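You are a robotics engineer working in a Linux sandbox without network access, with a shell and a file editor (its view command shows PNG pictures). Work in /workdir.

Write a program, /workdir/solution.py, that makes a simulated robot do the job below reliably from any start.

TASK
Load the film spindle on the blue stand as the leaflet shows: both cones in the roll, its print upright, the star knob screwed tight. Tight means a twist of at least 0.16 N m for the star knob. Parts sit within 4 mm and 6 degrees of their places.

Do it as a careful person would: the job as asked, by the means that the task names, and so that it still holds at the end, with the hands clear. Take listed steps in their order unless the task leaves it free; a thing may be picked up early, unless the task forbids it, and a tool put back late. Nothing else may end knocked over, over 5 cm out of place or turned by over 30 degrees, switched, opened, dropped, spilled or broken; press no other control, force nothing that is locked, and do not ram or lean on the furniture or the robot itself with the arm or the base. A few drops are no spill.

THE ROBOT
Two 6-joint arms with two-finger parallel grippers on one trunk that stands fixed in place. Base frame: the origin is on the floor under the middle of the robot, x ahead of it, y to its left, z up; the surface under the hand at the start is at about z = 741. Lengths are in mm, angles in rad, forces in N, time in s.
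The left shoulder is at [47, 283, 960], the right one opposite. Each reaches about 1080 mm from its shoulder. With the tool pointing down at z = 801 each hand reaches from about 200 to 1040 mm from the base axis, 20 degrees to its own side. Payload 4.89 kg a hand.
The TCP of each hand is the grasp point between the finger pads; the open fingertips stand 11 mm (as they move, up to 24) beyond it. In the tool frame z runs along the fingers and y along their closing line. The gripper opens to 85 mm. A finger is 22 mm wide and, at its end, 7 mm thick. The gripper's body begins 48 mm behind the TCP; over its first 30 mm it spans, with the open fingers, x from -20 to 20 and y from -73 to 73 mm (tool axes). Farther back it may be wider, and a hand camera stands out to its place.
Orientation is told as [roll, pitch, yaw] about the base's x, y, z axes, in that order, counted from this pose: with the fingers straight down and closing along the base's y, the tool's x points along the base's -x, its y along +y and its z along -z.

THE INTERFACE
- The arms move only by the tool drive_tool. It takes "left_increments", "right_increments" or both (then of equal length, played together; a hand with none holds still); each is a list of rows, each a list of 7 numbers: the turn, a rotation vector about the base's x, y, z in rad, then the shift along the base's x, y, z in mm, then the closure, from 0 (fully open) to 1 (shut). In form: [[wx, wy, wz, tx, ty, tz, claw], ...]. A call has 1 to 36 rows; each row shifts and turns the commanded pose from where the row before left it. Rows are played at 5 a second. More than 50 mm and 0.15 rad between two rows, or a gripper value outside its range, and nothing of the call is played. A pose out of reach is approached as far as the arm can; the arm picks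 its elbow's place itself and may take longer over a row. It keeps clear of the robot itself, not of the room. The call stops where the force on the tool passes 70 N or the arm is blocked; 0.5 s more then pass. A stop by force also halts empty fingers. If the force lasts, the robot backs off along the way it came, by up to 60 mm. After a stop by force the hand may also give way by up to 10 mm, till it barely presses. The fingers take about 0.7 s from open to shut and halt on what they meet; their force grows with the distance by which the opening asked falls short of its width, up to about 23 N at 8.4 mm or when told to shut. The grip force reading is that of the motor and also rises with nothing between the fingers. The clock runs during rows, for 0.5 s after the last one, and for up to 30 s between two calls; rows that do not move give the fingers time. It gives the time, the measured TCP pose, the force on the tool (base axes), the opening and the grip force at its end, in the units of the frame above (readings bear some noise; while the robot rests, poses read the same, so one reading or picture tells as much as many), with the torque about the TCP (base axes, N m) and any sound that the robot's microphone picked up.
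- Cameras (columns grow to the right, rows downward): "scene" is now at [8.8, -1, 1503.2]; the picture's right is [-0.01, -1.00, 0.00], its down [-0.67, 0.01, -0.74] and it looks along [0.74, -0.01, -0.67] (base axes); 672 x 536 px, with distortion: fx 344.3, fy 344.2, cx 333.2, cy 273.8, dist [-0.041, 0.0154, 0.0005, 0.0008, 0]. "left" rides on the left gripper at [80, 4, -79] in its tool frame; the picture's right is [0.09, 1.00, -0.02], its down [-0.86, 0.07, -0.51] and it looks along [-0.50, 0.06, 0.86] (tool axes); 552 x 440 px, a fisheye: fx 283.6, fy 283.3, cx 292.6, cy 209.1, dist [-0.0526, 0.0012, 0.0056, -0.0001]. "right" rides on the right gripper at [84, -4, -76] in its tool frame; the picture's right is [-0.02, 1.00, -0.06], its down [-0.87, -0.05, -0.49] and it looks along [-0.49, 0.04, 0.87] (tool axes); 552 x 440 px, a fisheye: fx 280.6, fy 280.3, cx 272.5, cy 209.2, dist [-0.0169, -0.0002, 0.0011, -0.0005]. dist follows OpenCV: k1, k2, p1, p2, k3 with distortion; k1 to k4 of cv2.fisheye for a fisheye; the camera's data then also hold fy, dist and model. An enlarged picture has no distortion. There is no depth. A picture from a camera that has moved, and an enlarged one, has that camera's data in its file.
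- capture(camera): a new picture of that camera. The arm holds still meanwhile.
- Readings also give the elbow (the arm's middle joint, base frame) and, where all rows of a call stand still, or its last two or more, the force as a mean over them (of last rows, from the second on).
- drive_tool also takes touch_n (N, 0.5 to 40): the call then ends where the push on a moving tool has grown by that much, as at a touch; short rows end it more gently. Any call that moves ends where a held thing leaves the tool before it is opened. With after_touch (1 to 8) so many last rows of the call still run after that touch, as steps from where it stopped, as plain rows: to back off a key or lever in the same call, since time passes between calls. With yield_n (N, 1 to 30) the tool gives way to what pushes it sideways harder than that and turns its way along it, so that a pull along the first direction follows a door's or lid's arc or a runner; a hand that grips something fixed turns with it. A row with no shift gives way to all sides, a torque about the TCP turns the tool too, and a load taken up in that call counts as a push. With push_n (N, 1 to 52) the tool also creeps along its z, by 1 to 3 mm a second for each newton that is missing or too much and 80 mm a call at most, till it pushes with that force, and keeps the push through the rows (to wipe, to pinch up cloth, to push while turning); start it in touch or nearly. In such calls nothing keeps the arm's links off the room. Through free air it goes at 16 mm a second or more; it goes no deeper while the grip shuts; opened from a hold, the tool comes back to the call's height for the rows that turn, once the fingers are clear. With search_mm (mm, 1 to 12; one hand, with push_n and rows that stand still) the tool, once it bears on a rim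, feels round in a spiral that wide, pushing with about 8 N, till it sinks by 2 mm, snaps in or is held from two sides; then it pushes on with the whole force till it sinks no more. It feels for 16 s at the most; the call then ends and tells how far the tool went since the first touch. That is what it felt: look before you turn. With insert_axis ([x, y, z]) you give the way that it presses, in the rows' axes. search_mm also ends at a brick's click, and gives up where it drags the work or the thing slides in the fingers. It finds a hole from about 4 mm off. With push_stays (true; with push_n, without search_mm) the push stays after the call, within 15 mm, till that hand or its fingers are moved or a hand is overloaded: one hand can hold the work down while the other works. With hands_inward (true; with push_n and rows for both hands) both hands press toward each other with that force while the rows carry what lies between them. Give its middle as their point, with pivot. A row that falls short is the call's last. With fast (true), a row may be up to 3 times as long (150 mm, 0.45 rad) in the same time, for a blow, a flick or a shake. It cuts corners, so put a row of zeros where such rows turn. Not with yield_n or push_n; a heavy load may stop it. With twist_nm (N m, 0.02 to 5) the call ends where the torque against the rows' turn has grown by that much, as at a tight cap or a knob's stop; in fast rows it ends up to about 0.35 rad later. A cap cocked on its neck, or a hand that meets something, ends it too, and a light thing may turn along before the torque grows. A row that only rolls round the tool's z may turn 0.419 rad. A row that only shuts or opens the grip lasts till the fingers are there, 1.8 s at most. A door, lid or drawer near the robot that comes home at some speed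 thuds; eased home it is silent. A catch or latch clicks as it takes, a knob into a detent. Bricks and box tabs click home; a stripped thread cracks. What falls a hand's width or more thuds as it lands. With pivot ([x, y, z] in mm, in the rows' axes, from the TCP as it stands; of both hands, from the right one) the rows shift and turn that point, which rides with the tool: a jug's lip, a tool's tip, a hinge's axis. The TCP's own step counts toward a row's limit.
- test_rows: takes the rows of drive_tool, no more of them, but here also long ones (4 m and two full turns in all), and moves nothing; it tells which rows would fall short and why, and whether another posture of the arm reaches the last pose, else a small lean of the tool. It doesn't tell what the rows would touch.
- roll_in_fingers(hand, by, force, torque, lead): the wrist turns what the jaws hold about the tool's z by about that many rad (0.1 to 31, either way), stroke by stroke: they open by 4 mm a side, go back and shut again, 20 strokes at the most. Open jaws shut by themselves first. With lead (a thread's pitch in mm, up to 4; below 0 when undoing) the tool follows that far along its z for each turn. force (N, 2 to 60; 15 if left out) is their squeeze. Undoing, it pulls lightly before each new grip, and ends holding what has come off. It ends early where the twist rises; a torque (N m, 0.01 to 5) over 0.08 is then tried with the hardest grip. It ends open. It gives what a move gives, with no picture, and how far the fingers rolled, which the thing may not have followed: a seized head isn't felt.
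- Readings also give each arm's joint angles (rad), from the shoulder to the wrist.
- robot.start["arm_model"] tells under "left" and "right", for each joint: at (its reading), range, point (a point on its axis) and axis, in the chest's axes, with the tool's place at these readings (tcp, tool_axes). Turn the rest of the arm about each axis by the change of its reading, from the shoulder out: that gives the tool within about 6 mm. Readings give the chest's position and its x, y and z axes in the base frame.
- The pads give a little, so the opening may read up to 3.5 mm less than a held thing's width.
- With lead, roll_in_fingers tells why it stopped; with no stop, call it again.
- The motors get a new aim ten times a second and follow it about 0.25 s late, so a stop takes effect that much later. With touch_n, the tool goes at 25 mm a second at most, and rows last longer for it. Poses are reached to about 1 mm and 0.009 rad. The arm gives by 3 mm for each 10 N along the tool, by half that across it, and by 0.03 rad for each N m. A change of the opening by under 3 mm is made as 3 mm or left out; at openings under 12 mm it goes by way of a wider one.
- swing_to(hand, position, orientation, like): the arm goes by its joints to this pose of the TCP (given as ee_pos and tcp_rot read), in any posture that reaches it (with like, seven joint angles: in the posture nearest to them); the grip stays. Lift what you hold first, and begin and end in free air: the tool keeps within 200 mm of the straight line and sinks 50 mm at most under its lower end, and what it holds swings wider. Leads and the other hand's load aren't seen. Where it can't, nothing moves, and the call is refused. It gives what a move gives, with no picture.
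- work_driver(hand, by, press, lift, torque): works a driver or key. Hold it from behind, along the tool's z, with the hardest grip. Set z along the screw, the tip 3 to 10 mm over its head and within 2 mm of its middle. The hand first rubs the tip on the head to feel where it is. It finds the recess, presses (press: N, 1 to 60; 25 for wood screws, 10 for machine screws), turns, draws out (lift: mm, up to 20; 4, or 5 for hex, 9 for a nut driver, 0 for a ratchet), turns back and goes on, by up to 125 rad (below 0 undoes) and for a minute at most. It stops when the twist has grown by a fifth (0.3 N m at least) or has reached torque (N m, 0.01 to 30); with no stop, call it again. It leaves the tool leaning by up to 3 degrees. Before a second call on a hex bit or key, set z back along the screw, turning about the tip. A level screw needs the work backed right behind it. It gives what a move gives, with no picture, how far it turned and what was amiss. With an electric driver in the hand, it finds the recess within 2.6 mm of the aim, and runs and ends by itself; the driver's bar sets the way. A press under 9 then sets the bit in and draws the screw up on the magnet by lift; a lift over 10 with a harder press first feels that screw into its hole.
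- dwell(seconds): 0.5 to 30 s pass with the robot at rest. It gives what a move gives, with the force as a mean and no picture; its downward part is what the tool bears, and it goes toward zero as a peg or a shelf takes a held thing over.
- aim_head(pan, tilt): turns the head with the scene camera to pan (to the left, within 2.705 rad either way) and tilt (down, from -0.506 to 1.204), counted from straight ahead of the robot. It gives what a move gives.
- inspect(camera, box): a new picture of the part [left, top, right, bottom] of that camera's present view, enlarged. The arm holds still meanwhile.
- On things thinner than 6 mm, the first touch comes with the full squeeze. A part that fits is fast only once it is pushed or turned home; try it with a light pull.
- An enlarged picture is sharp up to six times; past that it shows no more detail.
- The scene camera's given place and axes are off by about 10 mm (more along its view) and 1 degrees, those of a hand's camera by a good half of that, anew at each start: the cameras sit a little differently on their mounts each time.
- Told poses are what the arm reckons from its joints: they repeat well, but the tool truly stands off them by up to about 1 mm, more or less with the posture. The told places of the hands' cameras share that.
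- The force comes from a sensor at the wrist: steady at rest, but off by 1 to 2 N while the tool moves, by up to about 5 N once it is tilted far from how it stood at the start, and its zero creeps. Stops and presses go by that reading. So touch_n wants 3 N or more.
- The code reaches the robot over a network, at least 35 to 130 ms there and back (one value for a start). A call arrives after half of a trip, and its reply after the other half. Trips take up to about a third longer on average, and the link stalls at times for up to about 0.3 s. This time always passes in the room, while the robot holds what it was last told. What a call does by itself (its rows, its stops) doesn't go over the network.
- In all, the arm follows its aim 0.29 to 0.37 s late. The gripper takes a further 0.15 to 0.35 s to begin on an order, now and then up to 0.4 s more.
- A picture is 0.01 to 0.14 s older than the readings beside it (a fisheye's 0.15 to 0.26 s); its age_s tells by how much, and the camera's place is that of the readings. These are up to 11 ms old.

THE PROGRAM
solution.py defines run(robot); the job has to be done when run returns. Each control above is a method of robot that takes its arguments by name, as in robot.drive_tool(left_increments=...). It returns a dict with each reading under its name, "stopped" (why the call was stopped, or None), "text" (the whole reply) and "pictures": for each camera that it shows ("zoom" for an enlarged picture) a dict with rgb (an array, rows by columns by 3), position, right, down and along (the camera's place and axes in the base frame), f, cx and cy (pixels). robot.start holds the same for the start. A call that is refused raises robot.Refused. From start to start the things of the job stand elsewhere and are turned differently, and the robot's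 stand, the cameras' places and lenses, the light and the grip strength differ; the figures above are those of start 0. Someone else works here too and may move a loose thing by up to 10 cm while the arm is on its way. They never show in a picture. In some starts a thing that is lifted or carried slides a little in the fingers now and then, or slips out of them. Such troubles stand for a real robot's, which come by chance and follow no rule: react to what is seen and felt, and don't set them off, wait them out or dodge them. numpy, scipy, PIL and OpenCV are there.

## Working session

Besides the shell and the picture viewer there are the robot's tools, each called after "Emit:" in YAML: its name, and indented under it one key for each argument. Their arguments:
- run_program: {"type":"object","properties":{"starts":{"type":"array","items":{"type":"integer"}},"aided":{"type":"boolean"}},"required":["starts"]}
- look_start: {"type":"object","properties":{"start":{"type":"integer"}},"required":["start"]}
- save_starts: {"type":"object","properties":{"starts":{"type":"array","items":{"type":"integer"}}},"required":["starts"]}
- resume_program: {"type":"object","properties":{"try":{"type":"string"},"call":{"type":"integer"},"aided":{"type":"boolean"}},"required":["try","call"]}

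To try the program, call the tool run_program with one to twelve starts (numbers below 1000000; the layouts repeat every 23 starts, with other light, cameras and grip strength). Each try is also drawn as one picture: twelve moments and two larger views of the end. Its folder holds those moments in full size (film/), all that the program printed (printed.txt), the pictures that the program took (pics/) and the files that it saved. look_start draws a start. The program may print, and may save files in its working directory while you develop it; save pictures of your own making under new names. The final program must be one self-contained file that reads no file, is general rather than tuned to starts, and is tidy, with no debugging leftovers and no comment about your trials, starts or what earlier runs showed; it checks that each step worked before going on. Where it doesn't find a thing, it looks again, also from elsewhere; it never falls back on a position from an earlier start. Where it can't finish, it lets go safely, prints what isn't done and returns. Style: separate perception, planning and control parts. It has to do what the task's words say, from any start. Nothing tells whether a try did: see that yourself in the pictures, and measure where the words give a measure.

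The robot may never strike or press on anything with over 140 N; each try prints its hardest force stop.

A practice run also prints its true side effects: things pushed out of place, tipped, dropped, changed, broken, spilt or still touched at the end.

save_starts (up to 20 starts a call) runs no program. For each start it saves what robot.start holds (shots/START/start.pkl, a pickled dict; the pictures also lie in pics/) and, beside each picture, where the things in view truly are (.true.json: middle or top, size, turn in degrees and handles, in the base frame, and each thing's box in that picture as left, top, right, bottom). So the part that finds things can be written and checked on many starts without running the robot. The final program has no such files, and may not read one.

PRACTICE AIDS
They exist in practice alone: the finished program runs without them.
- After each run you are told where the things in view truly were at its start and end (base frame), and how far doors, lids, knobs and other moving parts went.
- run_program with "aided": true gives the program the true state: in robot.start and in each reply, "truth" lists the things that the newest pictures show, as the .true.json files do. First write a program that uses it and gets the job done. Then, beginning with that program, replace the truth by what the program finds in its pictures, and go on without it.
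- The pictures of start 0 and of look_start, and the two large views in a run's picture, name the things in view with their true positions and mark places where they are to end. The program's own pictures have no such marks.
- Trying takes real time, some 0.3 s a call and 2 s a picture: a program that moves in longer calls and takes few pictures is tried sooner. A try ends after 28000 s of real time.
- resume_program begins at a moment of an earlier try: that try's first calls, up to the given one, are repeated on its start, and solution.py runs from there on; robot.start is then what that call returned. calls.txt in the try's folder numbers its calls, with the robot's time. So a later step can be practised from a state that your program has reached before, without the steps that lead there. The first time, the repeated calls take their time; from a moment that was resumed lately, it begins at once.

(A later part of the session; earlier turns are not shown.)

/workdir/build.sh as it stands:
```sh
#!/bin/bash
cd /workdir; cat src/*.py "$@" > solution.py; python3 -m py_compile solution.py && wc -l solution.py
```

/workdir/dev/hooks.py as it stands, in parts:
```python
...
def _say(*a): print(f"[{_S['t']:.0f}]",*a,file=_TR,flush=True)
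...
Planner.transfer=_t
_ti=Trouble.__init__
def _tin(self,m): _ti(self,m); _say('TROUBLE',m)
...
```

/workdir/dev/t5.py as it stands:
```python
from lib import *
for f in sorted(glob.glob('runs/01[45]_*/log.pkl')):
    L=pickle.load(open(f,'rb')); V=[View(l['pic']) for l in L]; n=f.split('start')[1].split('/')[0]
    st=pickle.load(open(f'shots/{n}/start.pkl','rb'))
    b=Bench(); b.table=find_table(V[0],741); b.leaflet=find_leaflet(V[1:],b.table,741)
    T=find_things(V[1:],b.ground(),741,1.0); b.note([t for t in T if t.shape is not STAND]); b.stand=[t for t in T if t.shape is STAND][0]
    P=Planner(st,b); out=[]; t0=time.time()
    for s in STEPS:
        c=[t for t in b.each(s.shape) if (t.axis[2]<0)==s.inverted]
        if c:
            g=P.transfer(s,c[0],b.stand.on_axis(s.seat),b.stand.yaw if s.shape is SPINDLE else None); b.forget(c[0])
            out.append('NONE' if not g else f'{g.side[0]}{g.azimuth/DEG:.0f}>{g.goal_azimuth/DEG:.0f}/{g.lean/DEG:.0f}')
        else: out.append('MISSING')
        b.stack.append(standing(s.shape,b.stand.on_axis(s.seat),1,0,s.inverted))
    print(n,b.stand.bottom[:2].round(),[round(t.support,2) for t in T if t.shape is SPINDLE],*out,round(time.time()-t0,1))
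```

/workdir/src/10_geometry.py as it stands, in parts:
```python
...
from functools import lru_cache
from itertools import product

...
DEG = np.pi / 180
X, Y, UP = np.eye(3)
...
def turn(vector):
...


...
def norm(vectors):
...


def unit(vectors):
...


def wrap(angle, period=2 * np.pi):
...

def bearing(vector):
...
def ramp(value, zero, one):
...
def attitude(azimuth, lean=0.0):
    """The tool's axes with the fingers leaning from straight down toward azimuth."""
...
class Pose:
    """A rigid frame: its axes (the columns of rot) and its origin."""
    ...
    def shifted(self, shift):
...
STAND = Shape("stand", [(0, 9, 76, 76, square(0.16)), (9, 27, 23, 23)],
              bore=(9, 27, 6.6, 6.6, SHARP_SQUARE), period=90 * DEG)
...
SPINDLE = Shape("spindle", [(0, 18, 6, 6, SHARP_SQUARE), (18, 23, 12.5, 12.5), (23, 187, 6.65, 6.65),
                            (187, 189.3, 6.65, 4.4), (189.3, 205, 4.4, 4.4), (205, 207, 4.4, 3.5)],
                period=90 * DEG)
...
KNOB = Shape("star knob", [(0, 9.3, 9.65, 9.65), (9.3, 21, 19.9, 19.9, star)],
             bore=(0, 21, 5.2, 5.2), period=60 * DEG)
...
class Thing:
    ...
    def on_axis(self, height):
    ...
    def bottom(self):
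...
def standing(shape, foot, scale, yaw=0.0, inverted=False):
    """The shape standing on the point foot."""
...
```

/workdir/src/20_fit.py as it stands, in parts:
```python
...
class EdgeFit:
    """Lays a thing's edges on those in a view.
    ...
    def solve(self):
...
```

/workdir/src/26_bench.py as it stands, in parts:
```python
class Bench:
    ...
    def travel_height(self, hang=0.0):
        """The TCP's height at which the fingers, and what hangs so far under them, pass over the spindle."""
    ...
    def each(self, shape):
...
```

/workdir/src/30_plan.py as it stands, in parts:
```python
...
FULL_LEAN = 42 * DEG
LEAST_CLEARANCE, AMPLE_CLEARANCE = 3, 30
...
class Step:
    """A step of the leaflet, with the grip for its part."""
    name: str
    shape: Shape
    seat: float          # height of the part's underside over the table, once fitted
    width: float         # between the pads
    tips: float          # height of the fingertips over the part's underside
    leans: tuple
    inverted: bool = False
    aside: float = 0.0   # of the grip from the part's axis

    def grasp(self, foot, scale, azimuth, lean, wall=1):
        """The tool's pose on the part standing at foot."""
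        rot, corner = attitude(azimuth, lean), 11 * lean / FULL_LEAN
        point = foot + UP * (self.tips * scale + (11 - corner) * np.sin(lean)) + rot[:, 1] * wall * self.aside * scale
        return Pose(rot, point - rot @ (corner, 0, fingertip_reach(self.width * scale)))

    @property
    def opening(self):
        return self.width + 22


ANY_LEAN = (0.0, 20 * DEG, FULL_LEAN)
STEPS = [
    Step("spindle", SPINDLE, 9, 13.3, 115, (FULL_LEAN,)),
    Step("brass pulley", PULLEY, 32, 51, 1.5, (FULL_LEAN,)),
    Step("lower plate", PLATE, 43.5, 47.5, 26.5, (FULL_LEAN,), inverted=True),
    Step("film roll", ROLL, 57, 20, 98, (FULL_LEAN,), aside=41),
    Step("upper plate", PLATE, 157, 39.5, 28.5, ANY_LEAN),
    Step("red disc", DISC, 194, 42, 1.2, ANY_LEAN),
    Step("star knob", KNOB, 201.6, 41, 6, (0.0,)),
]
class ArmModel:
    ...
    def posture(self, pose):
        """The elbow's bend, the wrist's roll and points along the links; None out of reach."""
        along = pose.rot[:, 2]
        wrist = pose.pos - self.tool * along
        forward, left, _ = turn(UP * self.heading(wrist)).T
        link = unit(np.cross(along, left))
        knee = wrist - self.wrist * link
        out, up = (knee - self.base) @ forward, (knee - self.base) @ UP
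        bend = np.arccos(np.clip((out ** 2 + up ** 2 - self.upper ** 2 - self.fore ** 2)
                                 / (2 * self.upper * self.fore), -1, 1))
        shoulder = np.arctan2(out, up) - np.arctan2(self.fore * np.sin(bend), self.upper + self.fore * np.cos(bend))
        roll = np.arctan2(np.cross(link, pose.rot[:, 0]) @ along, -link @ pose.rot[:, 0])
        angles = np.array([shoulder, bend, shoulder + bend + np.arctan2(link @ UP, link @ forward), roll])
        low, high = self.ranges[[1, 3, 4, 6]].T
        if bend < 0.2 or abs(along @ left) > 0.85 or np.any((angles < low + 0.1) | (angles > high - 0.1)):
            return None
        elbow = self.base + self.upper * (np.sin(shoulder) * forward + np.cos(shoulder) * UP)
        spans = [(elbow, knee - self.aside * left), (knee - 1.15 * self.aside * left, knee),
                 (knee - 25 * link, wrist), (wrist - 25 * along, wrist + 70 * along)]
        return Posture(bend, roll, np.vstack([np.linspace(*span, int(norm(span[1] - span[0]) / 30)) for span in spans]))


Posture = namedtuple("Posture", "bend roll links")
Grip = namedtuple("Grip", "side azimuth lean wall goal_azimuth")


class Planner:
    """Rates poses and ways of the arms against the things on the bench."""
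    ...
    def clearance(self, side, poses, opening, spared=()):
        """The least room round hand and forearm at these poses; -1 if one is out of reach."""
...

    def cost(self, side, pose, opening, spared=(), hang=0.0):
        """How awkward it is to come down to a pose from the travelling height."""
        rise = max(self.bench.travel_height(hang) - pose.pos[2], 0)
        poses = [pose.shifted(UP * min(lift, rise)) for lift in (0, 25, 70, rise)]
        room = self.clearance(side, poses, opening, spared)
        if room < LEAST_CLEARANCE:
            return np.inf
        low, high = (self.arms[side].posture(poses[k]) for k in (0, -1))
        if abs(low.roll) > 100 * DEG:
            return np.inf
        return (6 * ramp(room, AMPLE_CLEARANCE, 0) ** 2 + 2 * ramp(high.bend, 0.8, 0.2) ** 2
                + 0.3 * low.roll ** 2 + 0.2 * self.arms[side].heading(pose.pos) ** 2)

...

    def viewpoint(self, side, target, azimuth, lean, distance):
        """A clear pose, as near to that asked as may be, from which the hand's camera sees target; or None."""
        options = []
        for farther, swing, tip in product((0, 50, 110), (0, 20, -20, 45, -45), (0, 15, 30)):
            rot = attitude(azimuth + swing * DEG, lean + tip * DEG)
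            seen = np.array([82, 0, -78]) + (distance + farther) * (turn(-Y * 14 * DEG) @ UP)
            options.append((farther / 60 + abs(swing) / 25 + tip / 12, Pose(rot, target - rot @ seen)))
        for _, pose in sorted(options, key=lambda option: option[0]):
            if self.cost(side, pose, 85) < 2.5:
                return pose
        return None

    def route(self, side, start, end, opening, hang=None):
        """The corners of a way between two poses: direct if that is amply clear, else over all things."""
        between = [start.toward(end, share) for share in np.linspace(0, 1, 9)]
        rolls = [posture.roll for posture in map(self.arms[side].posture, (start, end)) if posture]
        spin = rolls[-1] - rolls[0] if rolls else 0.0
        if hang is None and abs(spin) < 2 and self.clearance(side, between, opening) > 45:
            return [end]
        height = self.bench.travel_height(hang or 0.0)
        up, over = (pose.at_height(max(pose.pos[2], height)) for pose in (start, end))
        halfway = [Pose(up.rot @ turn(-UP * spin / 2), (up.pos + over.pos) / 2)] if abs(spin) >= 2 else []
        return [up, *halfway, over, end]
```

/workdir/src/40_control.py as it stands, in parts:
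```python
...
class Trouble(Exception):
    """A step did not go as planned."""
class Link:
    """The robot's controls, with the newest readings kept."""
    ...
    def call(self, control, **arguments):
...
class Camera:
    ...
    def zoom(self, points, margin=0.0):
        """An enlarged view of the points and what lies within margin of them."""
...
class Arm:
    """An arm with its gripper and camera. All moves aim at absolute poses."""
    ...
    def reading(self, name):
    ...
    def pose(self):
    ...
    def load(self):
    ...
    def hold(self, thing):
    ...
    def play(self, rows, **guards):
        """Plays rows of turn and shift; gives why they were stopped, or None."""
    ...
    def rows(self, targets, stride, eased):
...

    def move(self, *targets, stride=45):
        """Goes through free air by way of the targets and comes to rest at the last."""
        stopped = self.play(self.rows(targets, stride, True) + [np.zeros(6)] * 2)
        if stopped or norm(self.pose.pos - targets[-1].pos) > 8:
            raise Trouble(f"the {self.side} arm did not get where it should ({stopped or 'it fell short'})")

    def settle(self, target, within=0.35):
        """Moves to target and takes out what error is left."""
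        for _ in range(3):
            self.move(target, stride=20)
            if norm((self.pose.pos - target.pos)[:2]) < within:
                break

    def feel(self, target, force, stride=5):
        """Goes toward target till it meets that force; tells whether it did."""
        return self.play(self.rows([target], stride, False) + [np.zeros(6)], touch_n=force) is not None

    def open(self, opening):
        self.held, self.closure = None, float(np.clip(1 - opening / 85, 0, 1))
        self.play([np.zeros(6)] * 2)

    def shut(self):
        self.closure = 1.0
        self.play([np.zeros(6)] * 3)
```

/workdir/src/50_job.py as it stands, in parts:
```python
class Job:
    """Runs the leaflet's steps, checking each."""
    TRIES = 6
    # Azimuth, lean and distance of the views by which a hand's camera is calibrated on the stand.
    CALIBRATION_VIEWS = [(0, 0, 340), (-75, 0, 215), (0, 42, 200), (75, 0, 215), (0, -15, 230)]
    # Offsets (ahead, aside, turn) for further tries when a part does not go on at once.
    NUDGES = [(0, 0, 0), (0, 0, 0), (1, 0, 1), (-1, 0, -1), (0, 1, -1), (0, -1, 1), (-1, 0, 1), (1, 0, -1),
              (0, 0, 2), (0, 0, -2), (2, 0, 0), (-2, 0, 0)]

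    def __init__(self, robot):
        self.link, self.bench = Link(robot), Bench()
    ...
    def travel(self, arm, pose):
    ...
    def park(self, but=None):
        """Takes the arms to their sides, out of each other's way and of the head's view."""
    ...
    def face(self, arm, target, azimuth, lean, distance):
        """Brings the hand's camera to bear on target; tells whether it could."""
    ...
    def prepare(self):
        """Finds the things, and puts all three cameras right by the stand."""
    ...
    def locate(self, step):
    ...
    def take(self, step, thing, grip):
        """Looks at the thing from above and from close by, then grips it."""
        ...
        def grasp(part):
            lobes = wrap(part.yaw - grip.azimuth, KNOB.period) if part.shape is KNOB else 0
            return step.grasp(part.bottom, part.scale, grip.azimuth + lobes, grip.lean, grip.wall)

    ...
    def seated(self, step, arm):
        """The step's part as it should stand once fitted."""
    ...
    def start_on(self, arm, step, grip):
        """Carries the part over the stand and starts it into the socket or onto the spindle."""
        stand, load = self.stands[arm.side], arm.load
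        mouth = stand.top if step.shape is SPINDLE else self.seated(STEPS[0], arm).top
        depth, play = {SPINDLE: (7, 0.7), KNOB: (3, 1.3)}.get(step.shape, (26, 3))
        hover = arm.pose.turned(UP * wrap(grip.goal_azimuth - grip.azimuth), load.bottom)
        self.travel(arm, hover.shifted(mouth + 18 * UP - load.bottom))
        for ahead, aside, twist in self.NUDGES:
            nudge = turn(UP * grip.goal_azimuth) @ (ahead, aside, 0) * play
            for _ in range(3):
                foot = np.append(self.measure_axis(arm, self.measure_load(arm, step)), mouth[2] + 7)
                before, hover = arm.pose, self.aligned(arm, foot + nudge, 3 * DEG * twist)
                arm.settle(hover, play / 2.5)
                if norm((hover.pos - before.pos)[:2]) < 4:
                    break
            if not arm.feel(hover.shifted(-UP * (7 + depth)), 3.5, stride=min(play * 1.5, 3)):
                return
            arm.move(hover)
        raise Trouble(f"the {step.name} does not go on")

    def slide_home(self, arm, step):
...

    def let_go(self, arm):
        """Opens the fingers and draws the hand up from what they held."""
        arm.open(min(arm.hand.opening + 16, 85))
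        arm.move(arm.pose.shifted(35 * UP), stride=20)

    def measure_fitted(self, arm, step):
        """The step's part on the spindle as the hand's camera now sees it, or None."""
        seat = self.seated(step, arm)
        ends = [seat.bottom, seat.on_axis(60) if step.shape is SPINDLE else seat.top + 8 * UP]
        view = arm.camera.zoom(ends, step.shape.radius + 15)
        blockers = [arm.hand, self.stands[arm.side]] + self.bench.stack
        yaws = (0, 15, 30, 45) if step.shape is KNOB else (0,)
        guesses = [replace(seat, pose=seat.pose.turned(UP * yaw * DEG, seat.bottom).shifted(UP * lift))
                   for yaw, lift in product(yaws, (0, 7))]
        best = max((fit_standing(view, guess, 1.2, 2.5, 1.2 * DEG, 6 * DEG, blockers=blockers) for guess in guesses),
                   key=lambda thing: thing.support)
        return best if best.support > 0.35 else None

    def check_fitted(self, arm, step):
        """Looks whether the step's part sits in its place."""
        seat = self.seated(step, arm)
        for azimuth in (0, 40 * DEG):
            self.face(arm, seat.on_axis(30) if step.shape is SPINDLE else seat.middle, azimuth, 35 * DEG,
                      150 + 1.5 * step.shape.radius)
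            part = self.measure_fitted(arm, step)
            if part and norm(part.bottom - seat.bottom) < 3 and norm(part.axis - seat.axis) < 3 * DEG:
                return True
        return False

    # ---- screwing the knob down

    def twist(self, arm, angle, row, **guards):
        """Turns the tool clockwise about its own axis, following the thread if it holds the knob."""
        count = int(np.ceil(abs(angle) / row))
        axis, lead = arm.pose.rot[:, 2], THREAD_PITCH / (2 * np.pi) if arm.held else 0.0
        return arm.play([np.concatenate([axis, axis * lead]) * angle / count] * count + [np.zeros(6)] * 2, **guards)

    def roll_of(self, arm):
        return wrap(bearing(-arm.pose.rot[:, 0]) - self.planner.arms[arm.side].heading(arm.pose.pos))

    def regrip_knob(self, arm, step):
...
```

Emit:
run_program:
  starts: [13]
  aided: true

```text
start 13: the program ran to its end; ended at 15 s after 7 calls; force stops 0; side effects: none; picture: runs/018_start13/film.png
truly, at the start (base frame, mm): spindle middle [934.0, 165.0, 849.0], turned -101.0 degrees; brass pulley middle [761.0, 233.0, 745.0], turned -120.0 degrees; side plate middle [675.0, 352.0, 757.0], turned -165.0 degrees; printed film roll middle [922.0, -125.0, 800.0], turned 146.0 degrees; side plate middle [694.0, -323.0, 757.0], turned -96.0 degrees; red brake disc middle [800.0, -124.0, 743.0], turned 178.0 degrees; star knob middle [695.0, -126.0, 749.0], turned -96.0 degrees; loading stand middle [707.0, 67.0, 752.0], turned -120.0 degrees
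truly, at the end (base frame, mm): spindle middle [934.0, 165.0, 849.0], turned -101.0 degrees; brass pulley middle [761.0, 233.0, 745.0], turned -120.0 degrees; side plate middle [675.0, 352.0, 757.0], turned -165.0 degrees; printed film roll middle [922.0, -125.0, 800.0], turned 146.0 degrees; side plate middle [694.0, -323.0, 757.0], turned -96.0 degrees; red brake disc middle [800.0, -124.0, 743.0], turned 178.0 degrees; star knob middle [695.0, -126.0, 749.0], turned -96.0 degrees; loading stand middle [707.0, 67.0, 752.0], turned -120.0 degrees; spindle holder middle [934.0, 165.0, 751.0], turned -97.0 degrees; film spindle leaflet middle [1118.0, 87.0, 868.0], turned -91.0 degrees
True [707.6 102.7 776.9] [ 0.1  1.  -0.4]
True [707.6 102.7 776.9] [ 0.3  1.  -0.5]
True [707.5 102.7 777. ] [0.  1.5 0.3]
True [707.6 102.7 776.9] [-0.2  1.3 -0.2]
```

```bash
cd /workdir && cat > exp/e11.py <<'E'

def run(robot):
    link=Link(robot); arm=Arm(link,'left'); R=attitude(0)
    arm.shut()
    arm.move(Pose(R,(707,120,900)),Pose(R,(707,120,739+14+24)))
    print(arm.feel(Pose(R,(707,arm.pose.pos[1]-30,739+14+24)),5,2),arm.pose.pos,arm.reading('ft_force'))
    for i in range(12):
        print(arm.play([np.array([0,0,0,0,-1.,0]),np.zeros(6)]),arm.pose.pos,arm.reading('ft_force'))
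        if abs(arm.reading('ft_force')[1])>35: break
    arm.move(arm.pose.shifted((0,10,0)),arm.pose.shifted((0,10,80)))
E
./build.sh exp/e11.py
```

```text
1294 solution.py
```

Emit:
run_program:
  starts: [13]
  aided: true

```text
start 13: the program ran to its end; ended at 25 s after 16 calls; force stops 0; side effects: none; picture: runs/019_start13/film.png
truly, at the start (base frame, mm): spindle middle [934.0, 165.0, 849.0], turned -101.0 degrees; brass pulley middle [761.0, 233.0, 745.0], turned -120.0 degrees; side plate middle [675.0, 352.0, 757.0], turned -165.0 degrees; printed film roll middle [922.0, -125.0, 800.0], turned 146.0 degrees; side plate middle [694.0, -323.0, 757.0], turned -96.0 degrees; red brake disc middle [800.0, -124.0, 743.0], turned 178.0 degrees; star knob middle [695.0, -126.0, 749.0], turned -96.0 degrees; loading stand middle [707.0, 67.0, 752.0], turned -120.0 degrees
truly, at the end (base frame, mm): spindle middle [934.0, 165.0, 849.0], turned -101.0 degrees; brass pulley middle [761.0, 233.0, 745.0], turned -120.0 degrees; side plate middle [675.0, 352.0, 757.0], turned -165.0 degrees; printed film roll middle [922.0, -125.0, 800.0], turned 146.0 degrees; side plate middle [694.0, -323.0, 757.0], turned -96.0 degrees; red brake disc middle [800.0, -124.0, 743.0], turned 178.0 degrees; star knob middle [695.0, -126.0, 749.0], turned -96.0 degrees; loading stand middle [707.0, 59.0, 752.0], turned -121.0 degrees; spindle holder middle [934.0, 165.0, 751.0], turned -97.0 degrees; film spindle leaflet middle [1118.0, 87.0, 868.0], turned -91.0 degrees
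True [707.6 102.7 776.9] [ 0.1  1.  -0.4]
None [707.3 102.7 777. ] [-0.6  3.4 -0.3]
None [707.3 102.7 777. ] [-0.9  5.7  0.3]
None [707.3 102.7 777. ] [-1.7  8.3  0.4]
None [707.3 102.6 777. ] [-2.  11.   1.2]
None [707.3 101.  777.4] [-1.3  9.9  1.8]
None [707.3 101.  777.5] [ 1.5 10.6  0.4]
None [707.   99.4 777.8] [-2.  11.2  4.1]
None [707.3  98.3 778. ] [-2.1 11.4  3.5]
None [707.3  97.1 778.1] [ 0.6 10.3  3.1]
None [707.5  95.7 777.9] [-1.3 10.6  3.4]
None [707.5  95.7 777.9] [-1.5 10.5  3.2]
None [707.1  94.1 778.1] [-2.6 11.4  2.8]
```

```bash
cd /workdir && python3 - <<'E'
def sub(p,pairs):
    s=open(p).read()
    for a,b in pairs:
        assert s.count(a)==1,(p,a,s.count(a))
        s=s.replace(a,b)
    open(p,'w').write(s)
def between(p,a,b,new):
    s=open(p).read(); i=s.index(a); j=s.index(b,i) if b else len(s)
    open(p,'w').write(s[:i]+new+s[j:])
open('dev/ed.py','w').write('''def sub(p,*pairs):
    p='/workdir/src/'+p; s=open(p).read()
    for a,b in zip(pairs[::2],pairs[1::2]):
        assert s.count(a)==1,(p,a,s.count(a))
        s=s.replace(a,b)
    open(p,'w').write(s)
def between(p,a,b,new):
    p='/workdir/src/'+p; s=open(p).read(); assert s.count(a)==1,(a,s.count(a)); i=s.index(a); j=s.index(b,i) if b else len(s)
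    open(p,'w').write(s[:i]+new+s[j:])
''')
E
cd dev && python3 - <<'E'
from ed import *
sub('30_plan.py','Step("star knob", KNOB, 201.6, 41, 6, (0.0,)),','Step("star knob", KNOB, 201.6, 41, 4, ANY_LEAN),',
 'if bend < 0.2 or','if bend < 0.28 or',
 '''

Posture = namedtuple(''','''
    def within_reach(self, pose):
        """The pose, drawn toward the shoulder as far as the arm needs."""
        outward = turn(UP * self.heading(pose.pos)) @ X
        return next(filter(self.posture, (pose.shifted(-outward * draw) for draw in range(0, 90, 10))), pose)


Posture = namedtuple(''')
between('30_plan.py','    def cost(self','    def viewpoint','''    def ascent(self, side, pose, hang=0.0):
        """Poses on the way up to the travelling height; the way bends in where the reach ends."""
        rise = max(self.bench.travel_height(hang) - pose.pos[2], 0)
        poses = [pose.shifted(UP * lift) for lift in (0, 25, 70, 150) if lift < rise] + [pose.shifted(UP * rise)]
        return poses[:2] + [self.arms[side].within_reach(higher) for higher in poses[2:]]

    def cost(self, side, pose, opening, spared=(), hang=0.0, plumb=False):
        """How awkward it is to come down to a pose; with plumb, the way has to be straight."""
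        poses = self.ascent(side, pose, hang)
        room, drawn = self.clearance(side, poses, opening, spared), norm((poses[-1].pos - pose.pos)[:2])
        if room < LEAST_CLEARANCE or (plumb and drawn):
            return np.inf
        low, high = (self.arms[side].posture(poses[k]) for k in (0, -1))
        if abs(low.roll) > 100 * DEG:
            return np.inf
        return (6 * ramp(room, AMPLE_CLEARANCE, 0) ** 2 + 2 * ramp(high.bend, 0.8, 0.2) ** 2 + drawn / 40
                + 0.3 * low.roll ** 2 + 0.2 * self.arms[side].heading(pose.pos) ** 2)

    def transfer(self, step, thing, goal, goal_yaw=None):
        """The best grip for taking thing to stand at goal, or None."""
        bench, options, keyed = self.bench, [], goal_yaw is not None
        azimuths = wrap(np.arange(0, 360, 15) * DEG)
        goal_azimuths = wrap(azimuths + (goal_yaw - thing.yaw if keyed else 0))
        change = wrap(goal_azimuths - azimuths[:, None])
        fits = np.abs(wrap(thing.yaw + change - goal_yaw, thing.shape.period)) < 0.01 if keyed else True
        for side, lean, wall in product(self.arms, step.leans, (1, -1) if step.aside else (1,)):
            def costs(foot, choices, spared, plumb):
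                return np.array([self.cost(side, step.grasp(foot, thing.scale, azimuth, lean, wall), step.opening,
                                           spared, step.tips, plumb) for azimuth in choices])
            total = (costs(thing.bottom, azimuths, [thing], False)[:, None] + 0.2 * change ** 2 + lean
                     + costs(goal, goal_azimuths, [thing, bench.stand] + bench.stack, True) + np.where(fits, 0, np.inf))
            first, last = np.unravel_index(total.argmin(), total.shape)
            options.append((total.min(), Grip(side, azimuths[first], lean, wall, goal_azimuths[last])))
        cost, grip = min(options, key=lambda option: option[0])
        return grip if np.isfinite(cost) else None

    def stroke(self, side, knob, leans=(0.0, 10 * DEG, 20 * DEG, 30 * DEG, FULL_LEAN)):
        """The least lean with which a hand can turn the knob a good way, and the azimuths from and to."""
        step, heading, strokes = STEPS[-1], self.arms[side].heading(knob.bottom), []
        for lean in leans:
            def is_clear(azimuth):
                pose = step.grasp(knob.bottom, knob.scale, azimuth, lean)
                return self.clearance(side, [pose, pose.shifted(15 * UP)], step.opening) > LEAST_CLEARANCE
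            ends = [[heading, *takewhile(is_clear, heading + np.arange(0, 131, 10) * DEG * sense)][-1] for sense in (1, -1)]
            strokes.append(Stroke(lean, *ends))
        return max(strokes, key=lambda stroke: min(stroke.start - stroke.end, 115 * DEG))

''')
between('30_plan.py','        height = self.bench.travel_height(hang or 0.0)',None,'''        up, down = (self.corners(self.ascent(side, pose, hang or 0.0)) for pose in (start, end))
        halfway = [Pose(start.rot @ turn(-UP * spin / 2), (up[-1].pos + down[-1].pos) / 2)] if abs(spin) >= 2 else []
        return [*up, *halfway, *down[::-1], end]

    @staticmethod
    def corners(ascent):
        return [pose for pose, above in zip(ascent, ascent[1:]) if norm((above.pos - pose.pos)[:2]) > 1] + ascent[-1:]
''')
sub('30_plan.py','''goal_azimuth")
''','''goal_azimuth")
Stroke = namedtuple("Stroke", "lean start end")
''')
sub('10_geometry.py','from itertools import product','from itertools import product, takewhile')
between('40_control.py','    def move(self','    def feel','''    def move(self, *targets, stride=45):
        """Goes through free air by way of the targets and comes to rest at the last."""
        for way in (targets, targets[-1:]):
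            stopped = self.play(self.rows(way, stride, True) + [np.zeros(6)] * 2)
            if stopped or norm(self.pose.pos - way[-1].pos) < 4:
                break
        if stopped or norm(self.pose.pos - targets[-1].pos) > 8:
            raise Trouble(f"the {self.side} arm did not get where it should ({stopped or 'it fell short'})")

    def trim(self, error):
        """Takes out a small level error; the arm goes by whole millimetres."""
        shift = np.round(error) * (1, 1, 0)
        if shift.any():
            self.move(self.pose.shifted(shift))

    def swivel(self, pivot, angle, pitch=0.0, **guards):
        """Turns the tool about the upright through pivot, along a thread of that pitch; tells whether it was stopped."""
        angles = np.linspace(0, angle, int(abs(angle) / 0.139) + 2)[1:]
        arc = [self.pose.turned(UP * each, pivot).shifted(UP * pitch * each / (2 * np.pi)) for each in angles]
        return self.play(self.rows(arc, 45, False) + [np.zeros(6)] * 2, **guards) is not None

    def torque(self, pivot):
        """The torque on the tool about the upright through pivot, as a mean of some readings."""
        torques = []
        for _ in range(3):
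            self.link.call("dwell", seconds=0.5)
            torques.append(self.reading("ft_torque") + np.cross(self.pose.pos - pivot, self.reading("ft_force")) / 1000)
        return np.mean(torques, 0)[2]

''')
sub('40_control.py','''    @property
    def hand(self):''','''    @property
    def azimuth(self):
        return bearing(np.cross(self.pose.rot[:, 1], UP))

    @property
    def hand(self):''')
sub('50_job.py','''            lobes = wrap(part.yaw - grip.azimuth, KNOB.period) if part.shape is KNOB else 0
            return step.grasp(part.bottom, part.scale, grip.azimuth + lobes, grip.lean, grip.wall)''',
'''            return step.grasp(part.bottom, part.scale, grip.azimuth, grip.lean, grip.wall)''',
'''                arm.settle(hover, play / 2.5)
                if norm((hover.pos - before.pos)[:2]) < 4:
                    break
            if not arm.feel(hover.shifted(-UP * (7 + depth)), 3.5, stride=min(play * 1.5, 3)):''',
'''                arm.move(hover, stride=20)
                if norm((hover.pos - before.pos)[:2]) < 4 and (step.shape is not SPINDLE or before.pos[2] - hover.pos[2] < 4):
                    break
            arm.trim(foot + nudge - arm.load.bottom)
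            if not arm.feel(arm.pose.shifted(-UP * (7 + depth)), 3.5, stride=min(play * 1.5, 3)):''')
between('50_job.py','    def let_go(self',None,'''    def let_go(self, arm):
        """Opens the fingers and draws the hand up, clear of what they held."""
        arm.open(min(arm.hand.opening + 16, 85))
        arm.move(*self.planner.corners(self.planner.ascent(arm.side, arm.pose)), stride=35)
        arm.open(85)

    def measure_fitted(self, arm, step):
        """The step's part on the spindle, which may lean, as the hand's camera now sees it; or None."""
        seat, stand = self.seated(step, arm), self.stands[arm.side]
        ends = [seat.bottom, seat.on_axis(60) if step.shape is SPINDLE else seat.top + 8 * UP]
        view = arm.camera.zoom(ends, step.shape.radius + 20)
        blockers = [arm.hand, stand] + self.bench.stack
        spread = [0.8, 0.8, 2.5, 2 * DEG, 2 * DEG, 6 * DEG if step.shape is KNOB else 0, 0]
        guesses = [replace(seat, pose=seat.pose.turned(UP * yaw * DEG, seat.bottom).shifted(UP * lift))
                   for yaw, lift in product((0, 15, 30, 45) if step.shape is KNOB else (0,), (0, 7))]
        best = max((EdgeFit(view, guess, Pose(pos=stand.top), spread, blockers).solve() for guess in guesses),
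                   key=lambda thing: thing.support)
        return best if best.support > 0.4 else None

    def straighten(self, arm, part):
        """Takes the spindle, which leans with that part, by its top and sets it upright."""
        step, top = STEPS[-1], self.seated(STEPS[-1], arm)
        stroke = self.planner.stroke(arm.side, top)
        upright = step.grasp(top.bottom + 2 * UP, top.scale, (stroke.start + stroke.end) / 2, stroke.lean)
        leaning = upright.shifted(unit(part.top - part.bottom) * (1, 1, 0) * (step.seat - STAND.height))
        self.travel(arm, leaning.shifted(25 * UP))
        if not arm.feel(leaning, 4):
            arm.shut()
            arm.move(upright, stride=3)
        self.let_go(arm)

    def is_fitted(self, step):
        """Looks whether the step's part sits in its place; a leaning spindle is set right."""
        arm = min(self.arms.values(), key=lambda each: norm(each.pose.pos - self.bench.stand.top))
        seat, misses = self.seated(step, arm), 0
        for azimuth in (0, 30, -30, 0):
            self.face(arm, seat.on_axis(30) if step.shape is SPINDLE else seat.middle, azimuth * DEG, 35 * DEG,
                      150 + 1.5 * step.shape.radius)
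            part = self.measure_fitted(arm, step)
            if not part or abs(part.bottom[2] - seat.bottom[2]) > 3:
                misses += 1
                if misses == 2:
                    return False
            elif norm(part.axis - seat.axis) > 1.2 * DEG:
                self.straighten(arm, part)
            else:
                break
        return True

    # ---- screwing the knob down

    def regrip_knob(self, arm, step, stroke):
        """Winds the open hand back to the start of the stroke and takes the knob anew."""
        pivot, scale = np.append(self.stands[arm.side].top[:2], arm.load.bottom[2]), arm.load.scale
        arm.open(step.opening)
        middle = (stroke.start + stroke.end) / 2
        arm.move(step.grasp(pivot, scale, middle, stroke.lean))
        knob = self.measure_fitted(arm, step)
        if not knob:
            raise Trouble("the star knob is not on the spindle")
        pivot[2] = knob.bottom[2]
        arm.move(step.grasp(pivot, scale, stroke.start, stroke.lean))
        arm.shut()
        if abs(arm.hand.opening - step.width * scale) > 4:
            raise Trouble("the fingers did not get the star knob")
        arm.hold(standing(KNOB, pivot, scale))

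    def tighten(self, arm, step):
        """Turns the knob on by small steps; tells whether it then bore the twist asked for."""
        knob = arm.load
        arm.open(step.opening)
        arm.swivel(knob.bottom, 0.15)
        idle = arm.torque(knob.bottom)
        arm.shut()
        arm.hold(knob)
        for _ in range(10):
            arm.swivel(knob.bottom, -0.03)
            if arm.torque(knob.bottom) - idle >= TIGHT_TWIST or idle - arm.torque(knob.bottom) >= TIGHT_TWIST:
                return True
        return False

    def screw_down(self, arm, step, grip):
        arm.feel(arm.pose.shifted(-6 * UP), 3.5, stride=1)
        stroke = self.planner.stroke(arm.side, arm.load, [grip.lean])
        start = grip.goal_azimuth + wrap(arm.azimuth - grip.goal_azimuth)
        arm.swivel(arm.load.bottom, stroke.start - start)
        turned = 0.0
        while turned < MOST_TURNS * 2 * np.pi:
            if arm.swivel(arm.load.bottom, stroke.end - stroke.start, THREAD_PITCH, twist_nm=0.11) and self.tighten(arm, step):
                return
            turned += max(stroke.start - stroke.end, 1)
            stroke = self.planner.stroke(arm.side, arm.load)
            self.regrip_knob(arm, step, stroke)
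        raise Trouble("the star knob does not get tight")

    # ---- the steps

    def attempt(self, step):
        thing, stand = self.locate(step), self.bench.stand
        goal = stand.on_axis(step.seat)
        grip = self.planner.transfer(step, thing, goal, stand.yaw if step.shape is SPINDLE else None)
        if not grip:
            raise Trouble(f"no arm can bring the {step.name} to the stand")
        arm = self.take(step, thing, grip)
        self.start_on(arm, step, grip)
        if step.shape is KNOB:
            self.screw_down(arm, step, grip)
        else:
            self.slide_home(arm, step)

    def free_hands(self):
        for arm in self.arms.values():
            if arm.closure > 0:
                self.let_go(arm)

    def fit(self, step):
        for _ in range(self.TRIES):
            try:
                self.attempt(step)
            except Trouble as trouble:
                print(f"Trouble: {trouble}.")
            self.free_hands()
            if self.is_fitted(step):
                self.bench.stack.append(self.seated(step, self.arms["right"]))
                return
        raise Trouble(f"the {step.name} could not be fitted")


THREAD_PITCH, TIGHT_TWIST, MOST_TURNS = 1.5, 0.24, 10


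def run(robot):
    job = Job(robot)
    try:
        job.prepare()
        for step in STEPS:
            job.fit(step)
        print("Done: the spindle is loaded and the star knob is tight.")
    except Trouble as trouble:
        print(f"Stopped: {trouble}. Not done: {', '.join(step.name for step in STEPS[len(job.bench.stack):])}.")
    job.park()
''')
sub('50_job.py','TRIES = 6','TRIES = 3')
E
cd .. && python3 dev/t5.py && python3 - <<'E'
s=open('/workdir/dev/hooks.py').read()
s=s.replace("_ti=Trouble.__init__","""_tq=Arm.torque
def _q(self,p):
    r=_tq(self,p); _say(f'  torque {r:.3f}'); return r
Arm.torque=_q
_sk=Planner.stroke
def _k(self,*a):
    r=_sk(self,*a); _say('  stroke',np.array(r)/DEG); return r
Planner.stroke=_k
_ti=Trouble.__init__""")
open('/workdir/dev/hooks.py','w').write(s)
E
./build.sh dev/hooks.py
```

```text
0 [ 799. -116.] [0.55] l-15>-16/42 r15>15/42 l0>-15/42 r0>0/42 r0>15/0 r30>15/20 r15>15/0 3.3
1 [856.  10.] [0.61] l-30>5/42 r45>30/42 l0>-15/42 r15>15/42 r0>15/20 l0>-15/20 r15>15/20 3.4
14 [ 774. -145.] [0.61] r30>12/42 l-75>-45/42 l-15>-30/42 r0>0/42 r-15>0/0 r60>30/20 r0>0/0 3.3
18 [780.  16.] [0.63] l-15>-22/42 l0>-15/42 l0>-15/42 r15>15/42 r0>15/20 l-15>-15/0 r30>30/20 3.6
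19 [763.  52.] [0.6] l0>-26/42 l-15>-15/42 l0>-15/42 r15>15/42 r15>15/20 r15>15/20 r0>15/20 3.3
2 [739.  64.] [0.54] l-15>-2/42 l-15>-15/42 l0>-15/42 r15>15/42 l-30>-30/0 l-15>-15/0 l-30>-30/0 3.4
3 [756. -59.] [0.6] l-15>-12/42 l-45>-30/42 l0>-15/42 r0>15/42 r0>15/0 l0>-15/20 r15>15/0 3.5
4 [846. -12.] [0.53] l0>-17/42 l-15>-15/42 l0>-15/42 r0>15/42 r0>15/20 l-15>-15/20 r15>15/20 3.2
5 [773. 184.] [0.51] l0>-18/42 MISSING l0>0/42 l-15>-15/42 l-30>-15/42 l-45>-30/42 l-45>-30/0 2.9
8 [777. 124.] [0.49] l15>-30/42 r-15>15/42 l15>0/42 r15>15/42 r15>30/20 l0>-15/20 l-15>-15/0 3.3
10 [815. 135.] [0.62] l0>-13/42 l0>0/42 l15>0/42 l-15>-15/42 r15>15/42 l-15>-15/0 l-15>-15/0 3.4
11 [805. 115.] [0.52] l-15>8/42 l0>0/42 l15>0/42 r15>15/42 r15>30/20 l-30>-15/0 l-15>-15/0 3.6
12 [819.  -2.] [0.65] l-15>1/42 l-15>-15/42 l0>-15/42 r15>15/42 r15>15/20 r45>30/42 r30>30/20 3.5
13 [708.  76.] [0.6] l0>-23/42 l0>-15/42 l0>-15/42 r15>15/42 r0>15/0 r15>30/0 r15>30/0 3.5
15 [708. -11.] [0.56] l-30>2/42 l-15>-15/42 l0>-15/42 r15>15/42 r0>15/0 l-15>-15/0 r15>15/0 3.5
17 [790. -29.] [0.63] l-15>-25/42 l-15>-15/42 l0>-15/42 r0>15/42 r0>15/0 r15>15/0 r30>30/20 3.4
7 [832. -56.] [0.61] l-15>-14/42 r45>30/42 l-15>-15/42 r0>15/42 r0>15/20 l-15>-15/20 r15>15/20 3.2
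9 [854. -55.] [0.68] l15>-34/42 l-30>-30/42 l0>-15/42 r0>15/42 r0>15/20 l-45>-30/20 r15>15/20 3.4
1412 solution.py
```

Emit:
run_program:
  starts: [13,9]
  aided: true

```text
start 13: the program ran to its end; ended at 506 s after 288 calls; force stops 0; side effects: none; picture: runs/020_start13/film.png
truly, at the start (base frame, mm): spindle middle [934.0, 165.0, 849.0], turned -101.0 degrees; brass pulley middle [761.0, 233.0, 745.0], turned -120.0 degrees; side plate middle [675.0, 352.0, 757.0], turned -165.0 degrees; printed film roll middle [922.0, -125.0, 800.0], turned 146.0 degrees; side plate middle [694.0, -323.0, 757.0], turned -96.0 degrees; red brake disc middle [800.0, -124.0, 743.0], turned 178.0 degrees; star knob middle [695.0, -126.0, 749.0], turned -96.0 degrees; loading stand middle [707.0, 67.0, 752.0], turned -120.0 degrees
truly, at the end (base frame, mm): spindle middle [707.0, 67.0, 851.0], turned -120.0 degrees; brass pulley middle [707.0, 67.0, 777.0], turned -135.0 degrees; side plate middle [707.0, 67.0, 801.0], turned -180.0 degrees; printed film roll middle [708.0, 68.0, 857.0], turned 151.0 degrees; side plate middle [707.0, 67.0, 913.0], turned -81.0 degrees; red brake disc middle [673.0, 66.0, 931.0], turned 174.0 degrees; star knob middle [695.0, -126.0, 749.0], turned -96.0 degrees
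Trouble: the red disc does not go on.
Trouble: the red disc is nowhere to be seen.
Trouble: the red disc is nowhere to be seen.
Stopped: the red disc could not be fitted. Not done: red disc, star knob.

start 9: the program ran to its end; ended at 542 s after 296 calls; force stops 0; side effects: none; picture: runs/020_start9/film.png
truly, at the start (base frame, mm): spindle middle [750.0, 172.0, 850.0], turned -177.0 degrees; brass pulley middle [764.0, -208.0, 745.0], turned -125.0 degrees; side plate middle [804.0, 334.0, 757.0], turned 50.0 degrees; printed film roll middle [934.0, -254.0, 801.0], turned 117.0 degrees; side plate middle [729.0, -328.0, 757.0], turned -96.0 degrees; red brake disc middle [848.0, 107.0, 743.0], turned 55.0 degrees; star knob middle [693.0, -201.0, 749.0], turned 12.0 degrees; loading stand middle [823.0, -57.0, 752.0], turned -49.0 degrees; spindle holder middle [750.0, 172.0, 751.0], turned -90.0 degrees
truly, at the end (base frame, mm): spindle middle [823.0, -57.0, 852.0], turned 131.0 degrees; brass pulley middle [823.0, -57.0, 777.0], turned -130.0 degrees; side plate middle [824.0, -57.0, 801.0], turned 34.0 degrees; printed film roll middle [824.0, -57.0, 857.0], turned 119.0 degrees; side plate middle [824.0, -57.0, 914.0], turned -88.0 degrees; red brake disc middle [789.0, -53.0, 932.0], turned 68.0 degrees; star knob middle [693.0, -201.0, 749.0], turned 12.0 degrees
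Trouble: the film roll is no longer where it was.
Trouble: the red disc does not go on.
Trouble: the red disc is nowhere to be seen.
Trouble: the red disc is nowhere to be seen.
Stopped: the red disc could not be fitted. Not done: red disc, star knob.
```

```bash
cd /workdir; for s in 13 9; do echo == $s; grep -E "TROUBLE|PLAN|start_on.*touch_n|slide_home" runs/020_start$s/trace.txt | cut -c1-175 | sed -e 's/stopped in row.*/STOP/' -e "s/'touch_n'//" | head -24; done; sed -n '/PLAN red disc/,/TROUBLE/p' runs/020_start13/trace.txt | cut -c1-200 | sed -n 9,22p
```

```text
== 13
[59] PLAN spindle [935.5 165.7 746.2] ['left', 0, 42, 1, -24]
[87]   mv start_on<attempt l 15 {: 3.5} p [701.6, 70.9, 903.5] r [-0.002, -0.715, -0.406] F [-0.9, 0.5, -1.4] Tz 0.0 w 12.8 STOP
[94]   mv start_on<attempt l 15 {: 3.5} p [702.1, 70.9, 903.7] r [-0.002, -0.714, -0.415] F [-0.6, 0.4, -2.2] Tz 0.0 w 12.8 STOP
[102]   mv start_on<attempt l 15 {: 3.5} p [702.8, 70.1, 899.5] r [-0.005, -0.714, -0.356] F [-1.0, 0.3, -2.5] Tz -0.01 w 12.8  
[104]   mv slide_home<attempt l 5 {: 6} p [702.5, 69.7, 886.7] r [-0.003, -0.719, -0.356] F [-0.6, 0.5, 0.1] Tz -0.02 w 12.8 STOP
[117] PLAN brass pulley [760.7 234.1 739.2] ['left', 0, 42, 1, -15]
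[141]   mv start_on<attempt l 12 {: 3.5} p [700.9, 69.1, 949.9] r [0.0, -0.726, -0.262] F [-0.8, 0.3, -2.0] Tz -0.01 w 50.8  
[148]   mv slide_home<attempt l 33 {: 6} p [701.0, 69.0, 794.5] r [-0.002, -0.726, -0.262] F [-0.6, 0.4, -0.4] Tz 0.01 w 50.8 STOP
[161] PLAN lower plate [674.1 353.5 739.2] ['left', 0, 42, 1, -15]
[186]   mv start_on<attempt l 12 {: 3.5} p [700.4, 69.6, 975.7] r [-0.004, -0.737, -0.258] F [-0.5, 0.7, -1.1] Tz -0.04 w 47.2  
[192]   mv slide_home<attempt l 31 {: 6} p [700.7, 69.5, 830.9] r [-0.003, -0.744, -0.256] F [-0.3, 0.5, 4.2] Tz -0.05 w 47.2  
[205] PLAN film roll [ 923.6 -126.4  739.2] ['right', 15, 42, -1, 15]
[232]   mv start_on<attempt r 12 {: 3.5} p [712.7, 28.3, 1052.1] r [-0.009, -0.741, 0.27] F [-2.0, 0.8, -2.7] Tz -0.1 w 21.6  
[238]   mv slide_home<attempt r 29 {: 6} p [712.8, 28.0, 919.4] r [-0.007, -0.74, 0.27] F [-1.6, 0.5, -1.4] Tz -0.08 w 21.6 STOP
[250] PLAN upper plate [ 692.7 -326.5  739.2] ['right', 0, 0, 1, 15]
[274]   mv start_on<attempt r 12 {: 3.5} p [707.1, 67.4, 979.0] r [0.0, 0.002, 0.269] F [-0.6, 0.2, -0.7] Tz 0.02 w 39.2  
[277]   mv slide_home<attempt r 9 {: 6} p [707.4, 66.7, 945.9] r [0.0, 0.0, 0.269] F [0.1, 0.5, 0.9] Tz 0.0 w 39.2 STOP
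[289] PLAN red disc [ 799.9 -125.5  739.2] ['right', 15, 0, 1, 15]
[313]   mv start_on<attempt r 12 {: 3.5} p [706.0, 67.5, 954.7] r [-0.005, -0.005, 0.265] F [-0.1, 0.3, 0.7] Tz 0.02 w 40.3 STOP
[320]   mv start_on<attempt r 12 {: 3.5} p [706.5, 67.5, 954.8] r [-0.012, 0.003, 0.265] F [0.0, 0.5, 0.3] Tz -0.01 w 40.3 STOP
[326]   mv start_on<attempt r 12 {: 3.5} p [709.0, 67.9, 954.6] r [-0.009, 0.012, 0.265] F [0.0, 0.5, 0.4] Tz 0.0 w 40.3 STOP
[331]   mv start_on<attempt r 12 {: 3.5} p [702.7, 66.4, 976.8] r [-0.017, 0.016, 0.265] F [-0.1, 0.5, 1.2] Tz 0.02 w 40.3 STOP
[337]   mv start_on<attempt r 12 {: 3.5} p [705.8, 70.0, 954.6] r [-0.017, 0.014, 0.265] F [-0.1, 0.2, 0.9] Tz 0.01 w 40.3 STOP
[344]   mv start_on<attempt r 12 {: 3.5} p [707.3, 65.5, 955.0] r [-0.024, 0.026, 0.265] F [0.2, 0.8, 1.0] Tz 0.0 w 40.3 STOP
== 9
[61] PLAN spindle [745.5 174.7 744.5] ['left', 15, 42, 1, -35]
[91]   mv start_on<attempt l 15 {: 3.5} p [819.1, -53.4, 897.9] r [-0.002, -0.705, -0.635] F [0.4, -0.7, -4.2] Tz -0.01 w 12.9  
[92]   mv slide_home<attempt l 4 {: 6} p [819.0, -53.3, 886.7] r [-0.002, -0.714, -0.636] F [-0.1, 0.0, 1.1] Tz -0.04 w 12.9  
[107] PLAN brass pulley [ 761.3 -209.3  737.5] ['left', -30, 42, 1, -30]
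[134]   mv start_on<attempt l 12 {: 3.5} p [819.2, -54.7, 950.9] r [0.007, -0.726, -0.531] F [0.2, -0.2, -3.2] Tz 0.04 w 50.4  
[141]   mv slide_home<attempt l 34 {: 6} p [819.5, -54.7, 794.2] r [0.007, -0.726, -0.531] F [0.3, -0.5, -1.7] Tz 0.05 w 50.4 STOP
[156] PLAN lower plate [801.6 340.2 737.5] ['left', 0, 42, 1, -15]
[181]   mv start_on<attempt l 12 {: 3.5} p [817.6, -56.2, 976.4] r [0.007, -0.733, -0.262] F [0.7, 0.7, -2.6] Tz -0.06 w 47.1  
[188]   mv slide_home<attempt l 31 {: 6} p [817.9, -56.3, 830.7] r [0.007, -0.735, -0.262] F [1.8, 0.2, -1.5] Tz -0.01 w 47.1 STOP
[200] PLAN film roll [ 938.1 -257.2  737.5] ['right', 0, 42, -1, 15]
[210] TROUBLE the film roll is no longer where it was
[221] PLAN film roll [ 968.1 -196.4  737.5] ['right', 15, 42, -1, 15]
[247]   mv start_on<attempt r 12 {: 3.5} p [826.8, -97.0, 1053.6] r [0.016, -0.745, 0.25] F [-1.0, 0.7, -4.3] Tz -0.15 w 20.5  
[253]   mv slide_home<attempt r 29 {: 6} p [826.2, -97.7, 924.3] r [0.023, -0.736, 0.248] F [-0.8, 0.5, -5.0] Tz -0.14 w 20.5 STOP
[254]   mv slide_home<attempt r 3  p [825.7, -97.5, 927.3] r [0.023, -0.738, 0.248] F [-0.8, 0.3, -5.1] Tz -0.13 w 20.5  
[254]   fit 43 measure_load<slide_home film roll sup 0.80 sc 1.005 at [824.1 -55.8 802.8] d [ 3.9  0.3 -0.4] tilt [-0.9 -1.1]  | err [ 0.1  1.  -0.9] tilt 2 
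[254]   fit 43 measure_load<slide_home film roll sup 0.80 sc 1.005 at [824.2 -55.7 802.9] d [ 3.9  0.3 -0.4] tilt [-1.1 -1.2]  | err [-0.1  1.  -0.9] tilt 2 
[256]   mv slide_home<attempt r 3  p [826.4, -96.5, 928.2] r [0.005, -0.714, 0.26] F [-0.5, 0.4, -4.9] Tz -0.12 w 20.5  
[257]   mv slide_home<attempt r 4 {: 8} p [826.9, -96.8, 919.5] r [0.01, -0.714, 0.258] F [-0.9, -0.8, 2.6] Tz -0.07 w 20.5  
[270] PLAN upper plate [ 725.5 -330.9  737.5] ['right', 0, 20, 1, 15]
[296]   mv start_on<attempt r 12 {: 3.5} p [819.8, -56.7, 982.8] r [-0.002, -0.351, 0.258] F [0.0, 0.8, -0.8] Tz -0.07 w 38.9  
[299]   mv slide_home<attempt r 9 {: 6} p [820.1, -56.9, 948.0] r [-0.005, -0.354, 0.26] F [-0.4, -0.1, 0.5] Tz -0.04 w 38.9 STOP
[310] PLAN red disc [847.6 109.7 737.5] ['left', -45, 20, 1, -30]
[335]   mv start_on<attempt l 12 {: 3.5} p [820.0, -55.5, 957.1] r [0.007, -0.356, -0.527] F [0.8, -0.2, -0.2] Tz 0.02 w 41.2 STOP
[304]   mv take<attempt r 3  p [800.7, -124.9, 762.1] r [0.006, 0.002, 0.265] F [-0.1, 0.4, 0.0] Tz 0.01 w 40.3  
[308]   mv travel<start_on r 18  p [707.3, 67.1, 995.4] r [0.006, 0.002, 0.265] F [-0.1, 0.3, 0.0] Tz 0.01 w 40.3  
[308]   fit 50 measure_load<start_on red disc sup 0.82 sc 0.995 at [708.2  67.  972.3] d [ 1.  -0.  -0.1] tilt [ 0.2 -0.6]  | err [1.2 0.  0.1] tilt 0 
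[308]   fit 50 measure_load<start_on red disc sup 0.82 sc 0.995 at [708.3  67.1 972.2] d [ 1.1  0.  -0.2] tilt [ 0.1 -0.6]  | err [ 1.3  0.  -0. ] tilt 0 
[310]   mv start_on<attempt r 3  p [706.0, 67.1, 985.0] r [-0.005, -0.005, 0.265] F [-0.1, 0.4, -0.2] Tz 0.0 w 40.3  
[313]   mv start_on<attempt r 12 {'touch_n': 3.5} p [706.0, 67.5, 954.7] r [-0.005, -0.005, 0.265] F [-0.1, 0.3, 0.7] Tz 0.02 w 40.3 stopped in row 12 (right hand): th 
[314]   mv start_on<attempt r 3  p [706.2, 67.5, 984.8] r [-0.003, 0.002, 0.265] F [0.0, 0.6, -0.6] Tz -0.01 w 40.3  
[314]   fit 51 measure_load<start_on red disc sup 0.81 sc 0.995 at [707.3  67.1 961.3] d [ 0.2 -0.2 -0.4] tilt [ 0.  -0.3]  | err [ 1.3 -0.9  0.1] tilt 0 
[314]   fit 51 measure_load<start_on red disc sup 0.84 sc 0.995 at [707.3  67.1 961.3] d [ 0.2 -0.2 -0.4] tilt [ 0.  -0.3]  | err [ 1.3 -0.9  0.1] tilt 0 
[316]   mv start_on<attempt r 3  p [706.3, 66.5, 984.8] r [-0.012, 0.003, 0.265] F [0.3, 0.3, -0.6] Tz 0.0 w 40.3  
[317]   mv start_on<attempt r 3  p [706.3, 67.4, 984.6] r [-0.012, 0.003, 0.265] F [-0.2, 0.4, -0.5] Tz 0.0 w 40.3  
[320]   mv start_on<attempt r 12 {'touch_n': 3.5} p [706.5, 67.5, 954.8] r [-0.012, 0.003, 0.265] F [0.0, 0.5, 0.3] Tz -0.01 w 40.3 stopped in row 12 (right hand): th 
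[321]   mv start_on<attempt r 3  p [705.7, 67.5, 984.8] r [-0.012, 0.003, 0.265] F [-0.2, 0.4, -0.5] Tz -0.01 w 40.3  
[321]   fit 52 measure_load<start_on red disc sup 0.84 sc 0.995 at [707.1  67.3 961.1] d [ 0.3  0.4 -0.2] tilt [-0.4 -0.1]  | err [ 2.  -0.7 -0.1] tilt 1 
```

```bash
cd /workdir/dev && python3 - <<'E'
from ed import *
sub('50_job.py','.get(step.shape, (26, 3))','.get(step.shape, (10, 3))')
E
cd .. && ./build.sh dev/hooks.py
```

```text
1412 solution.py
```

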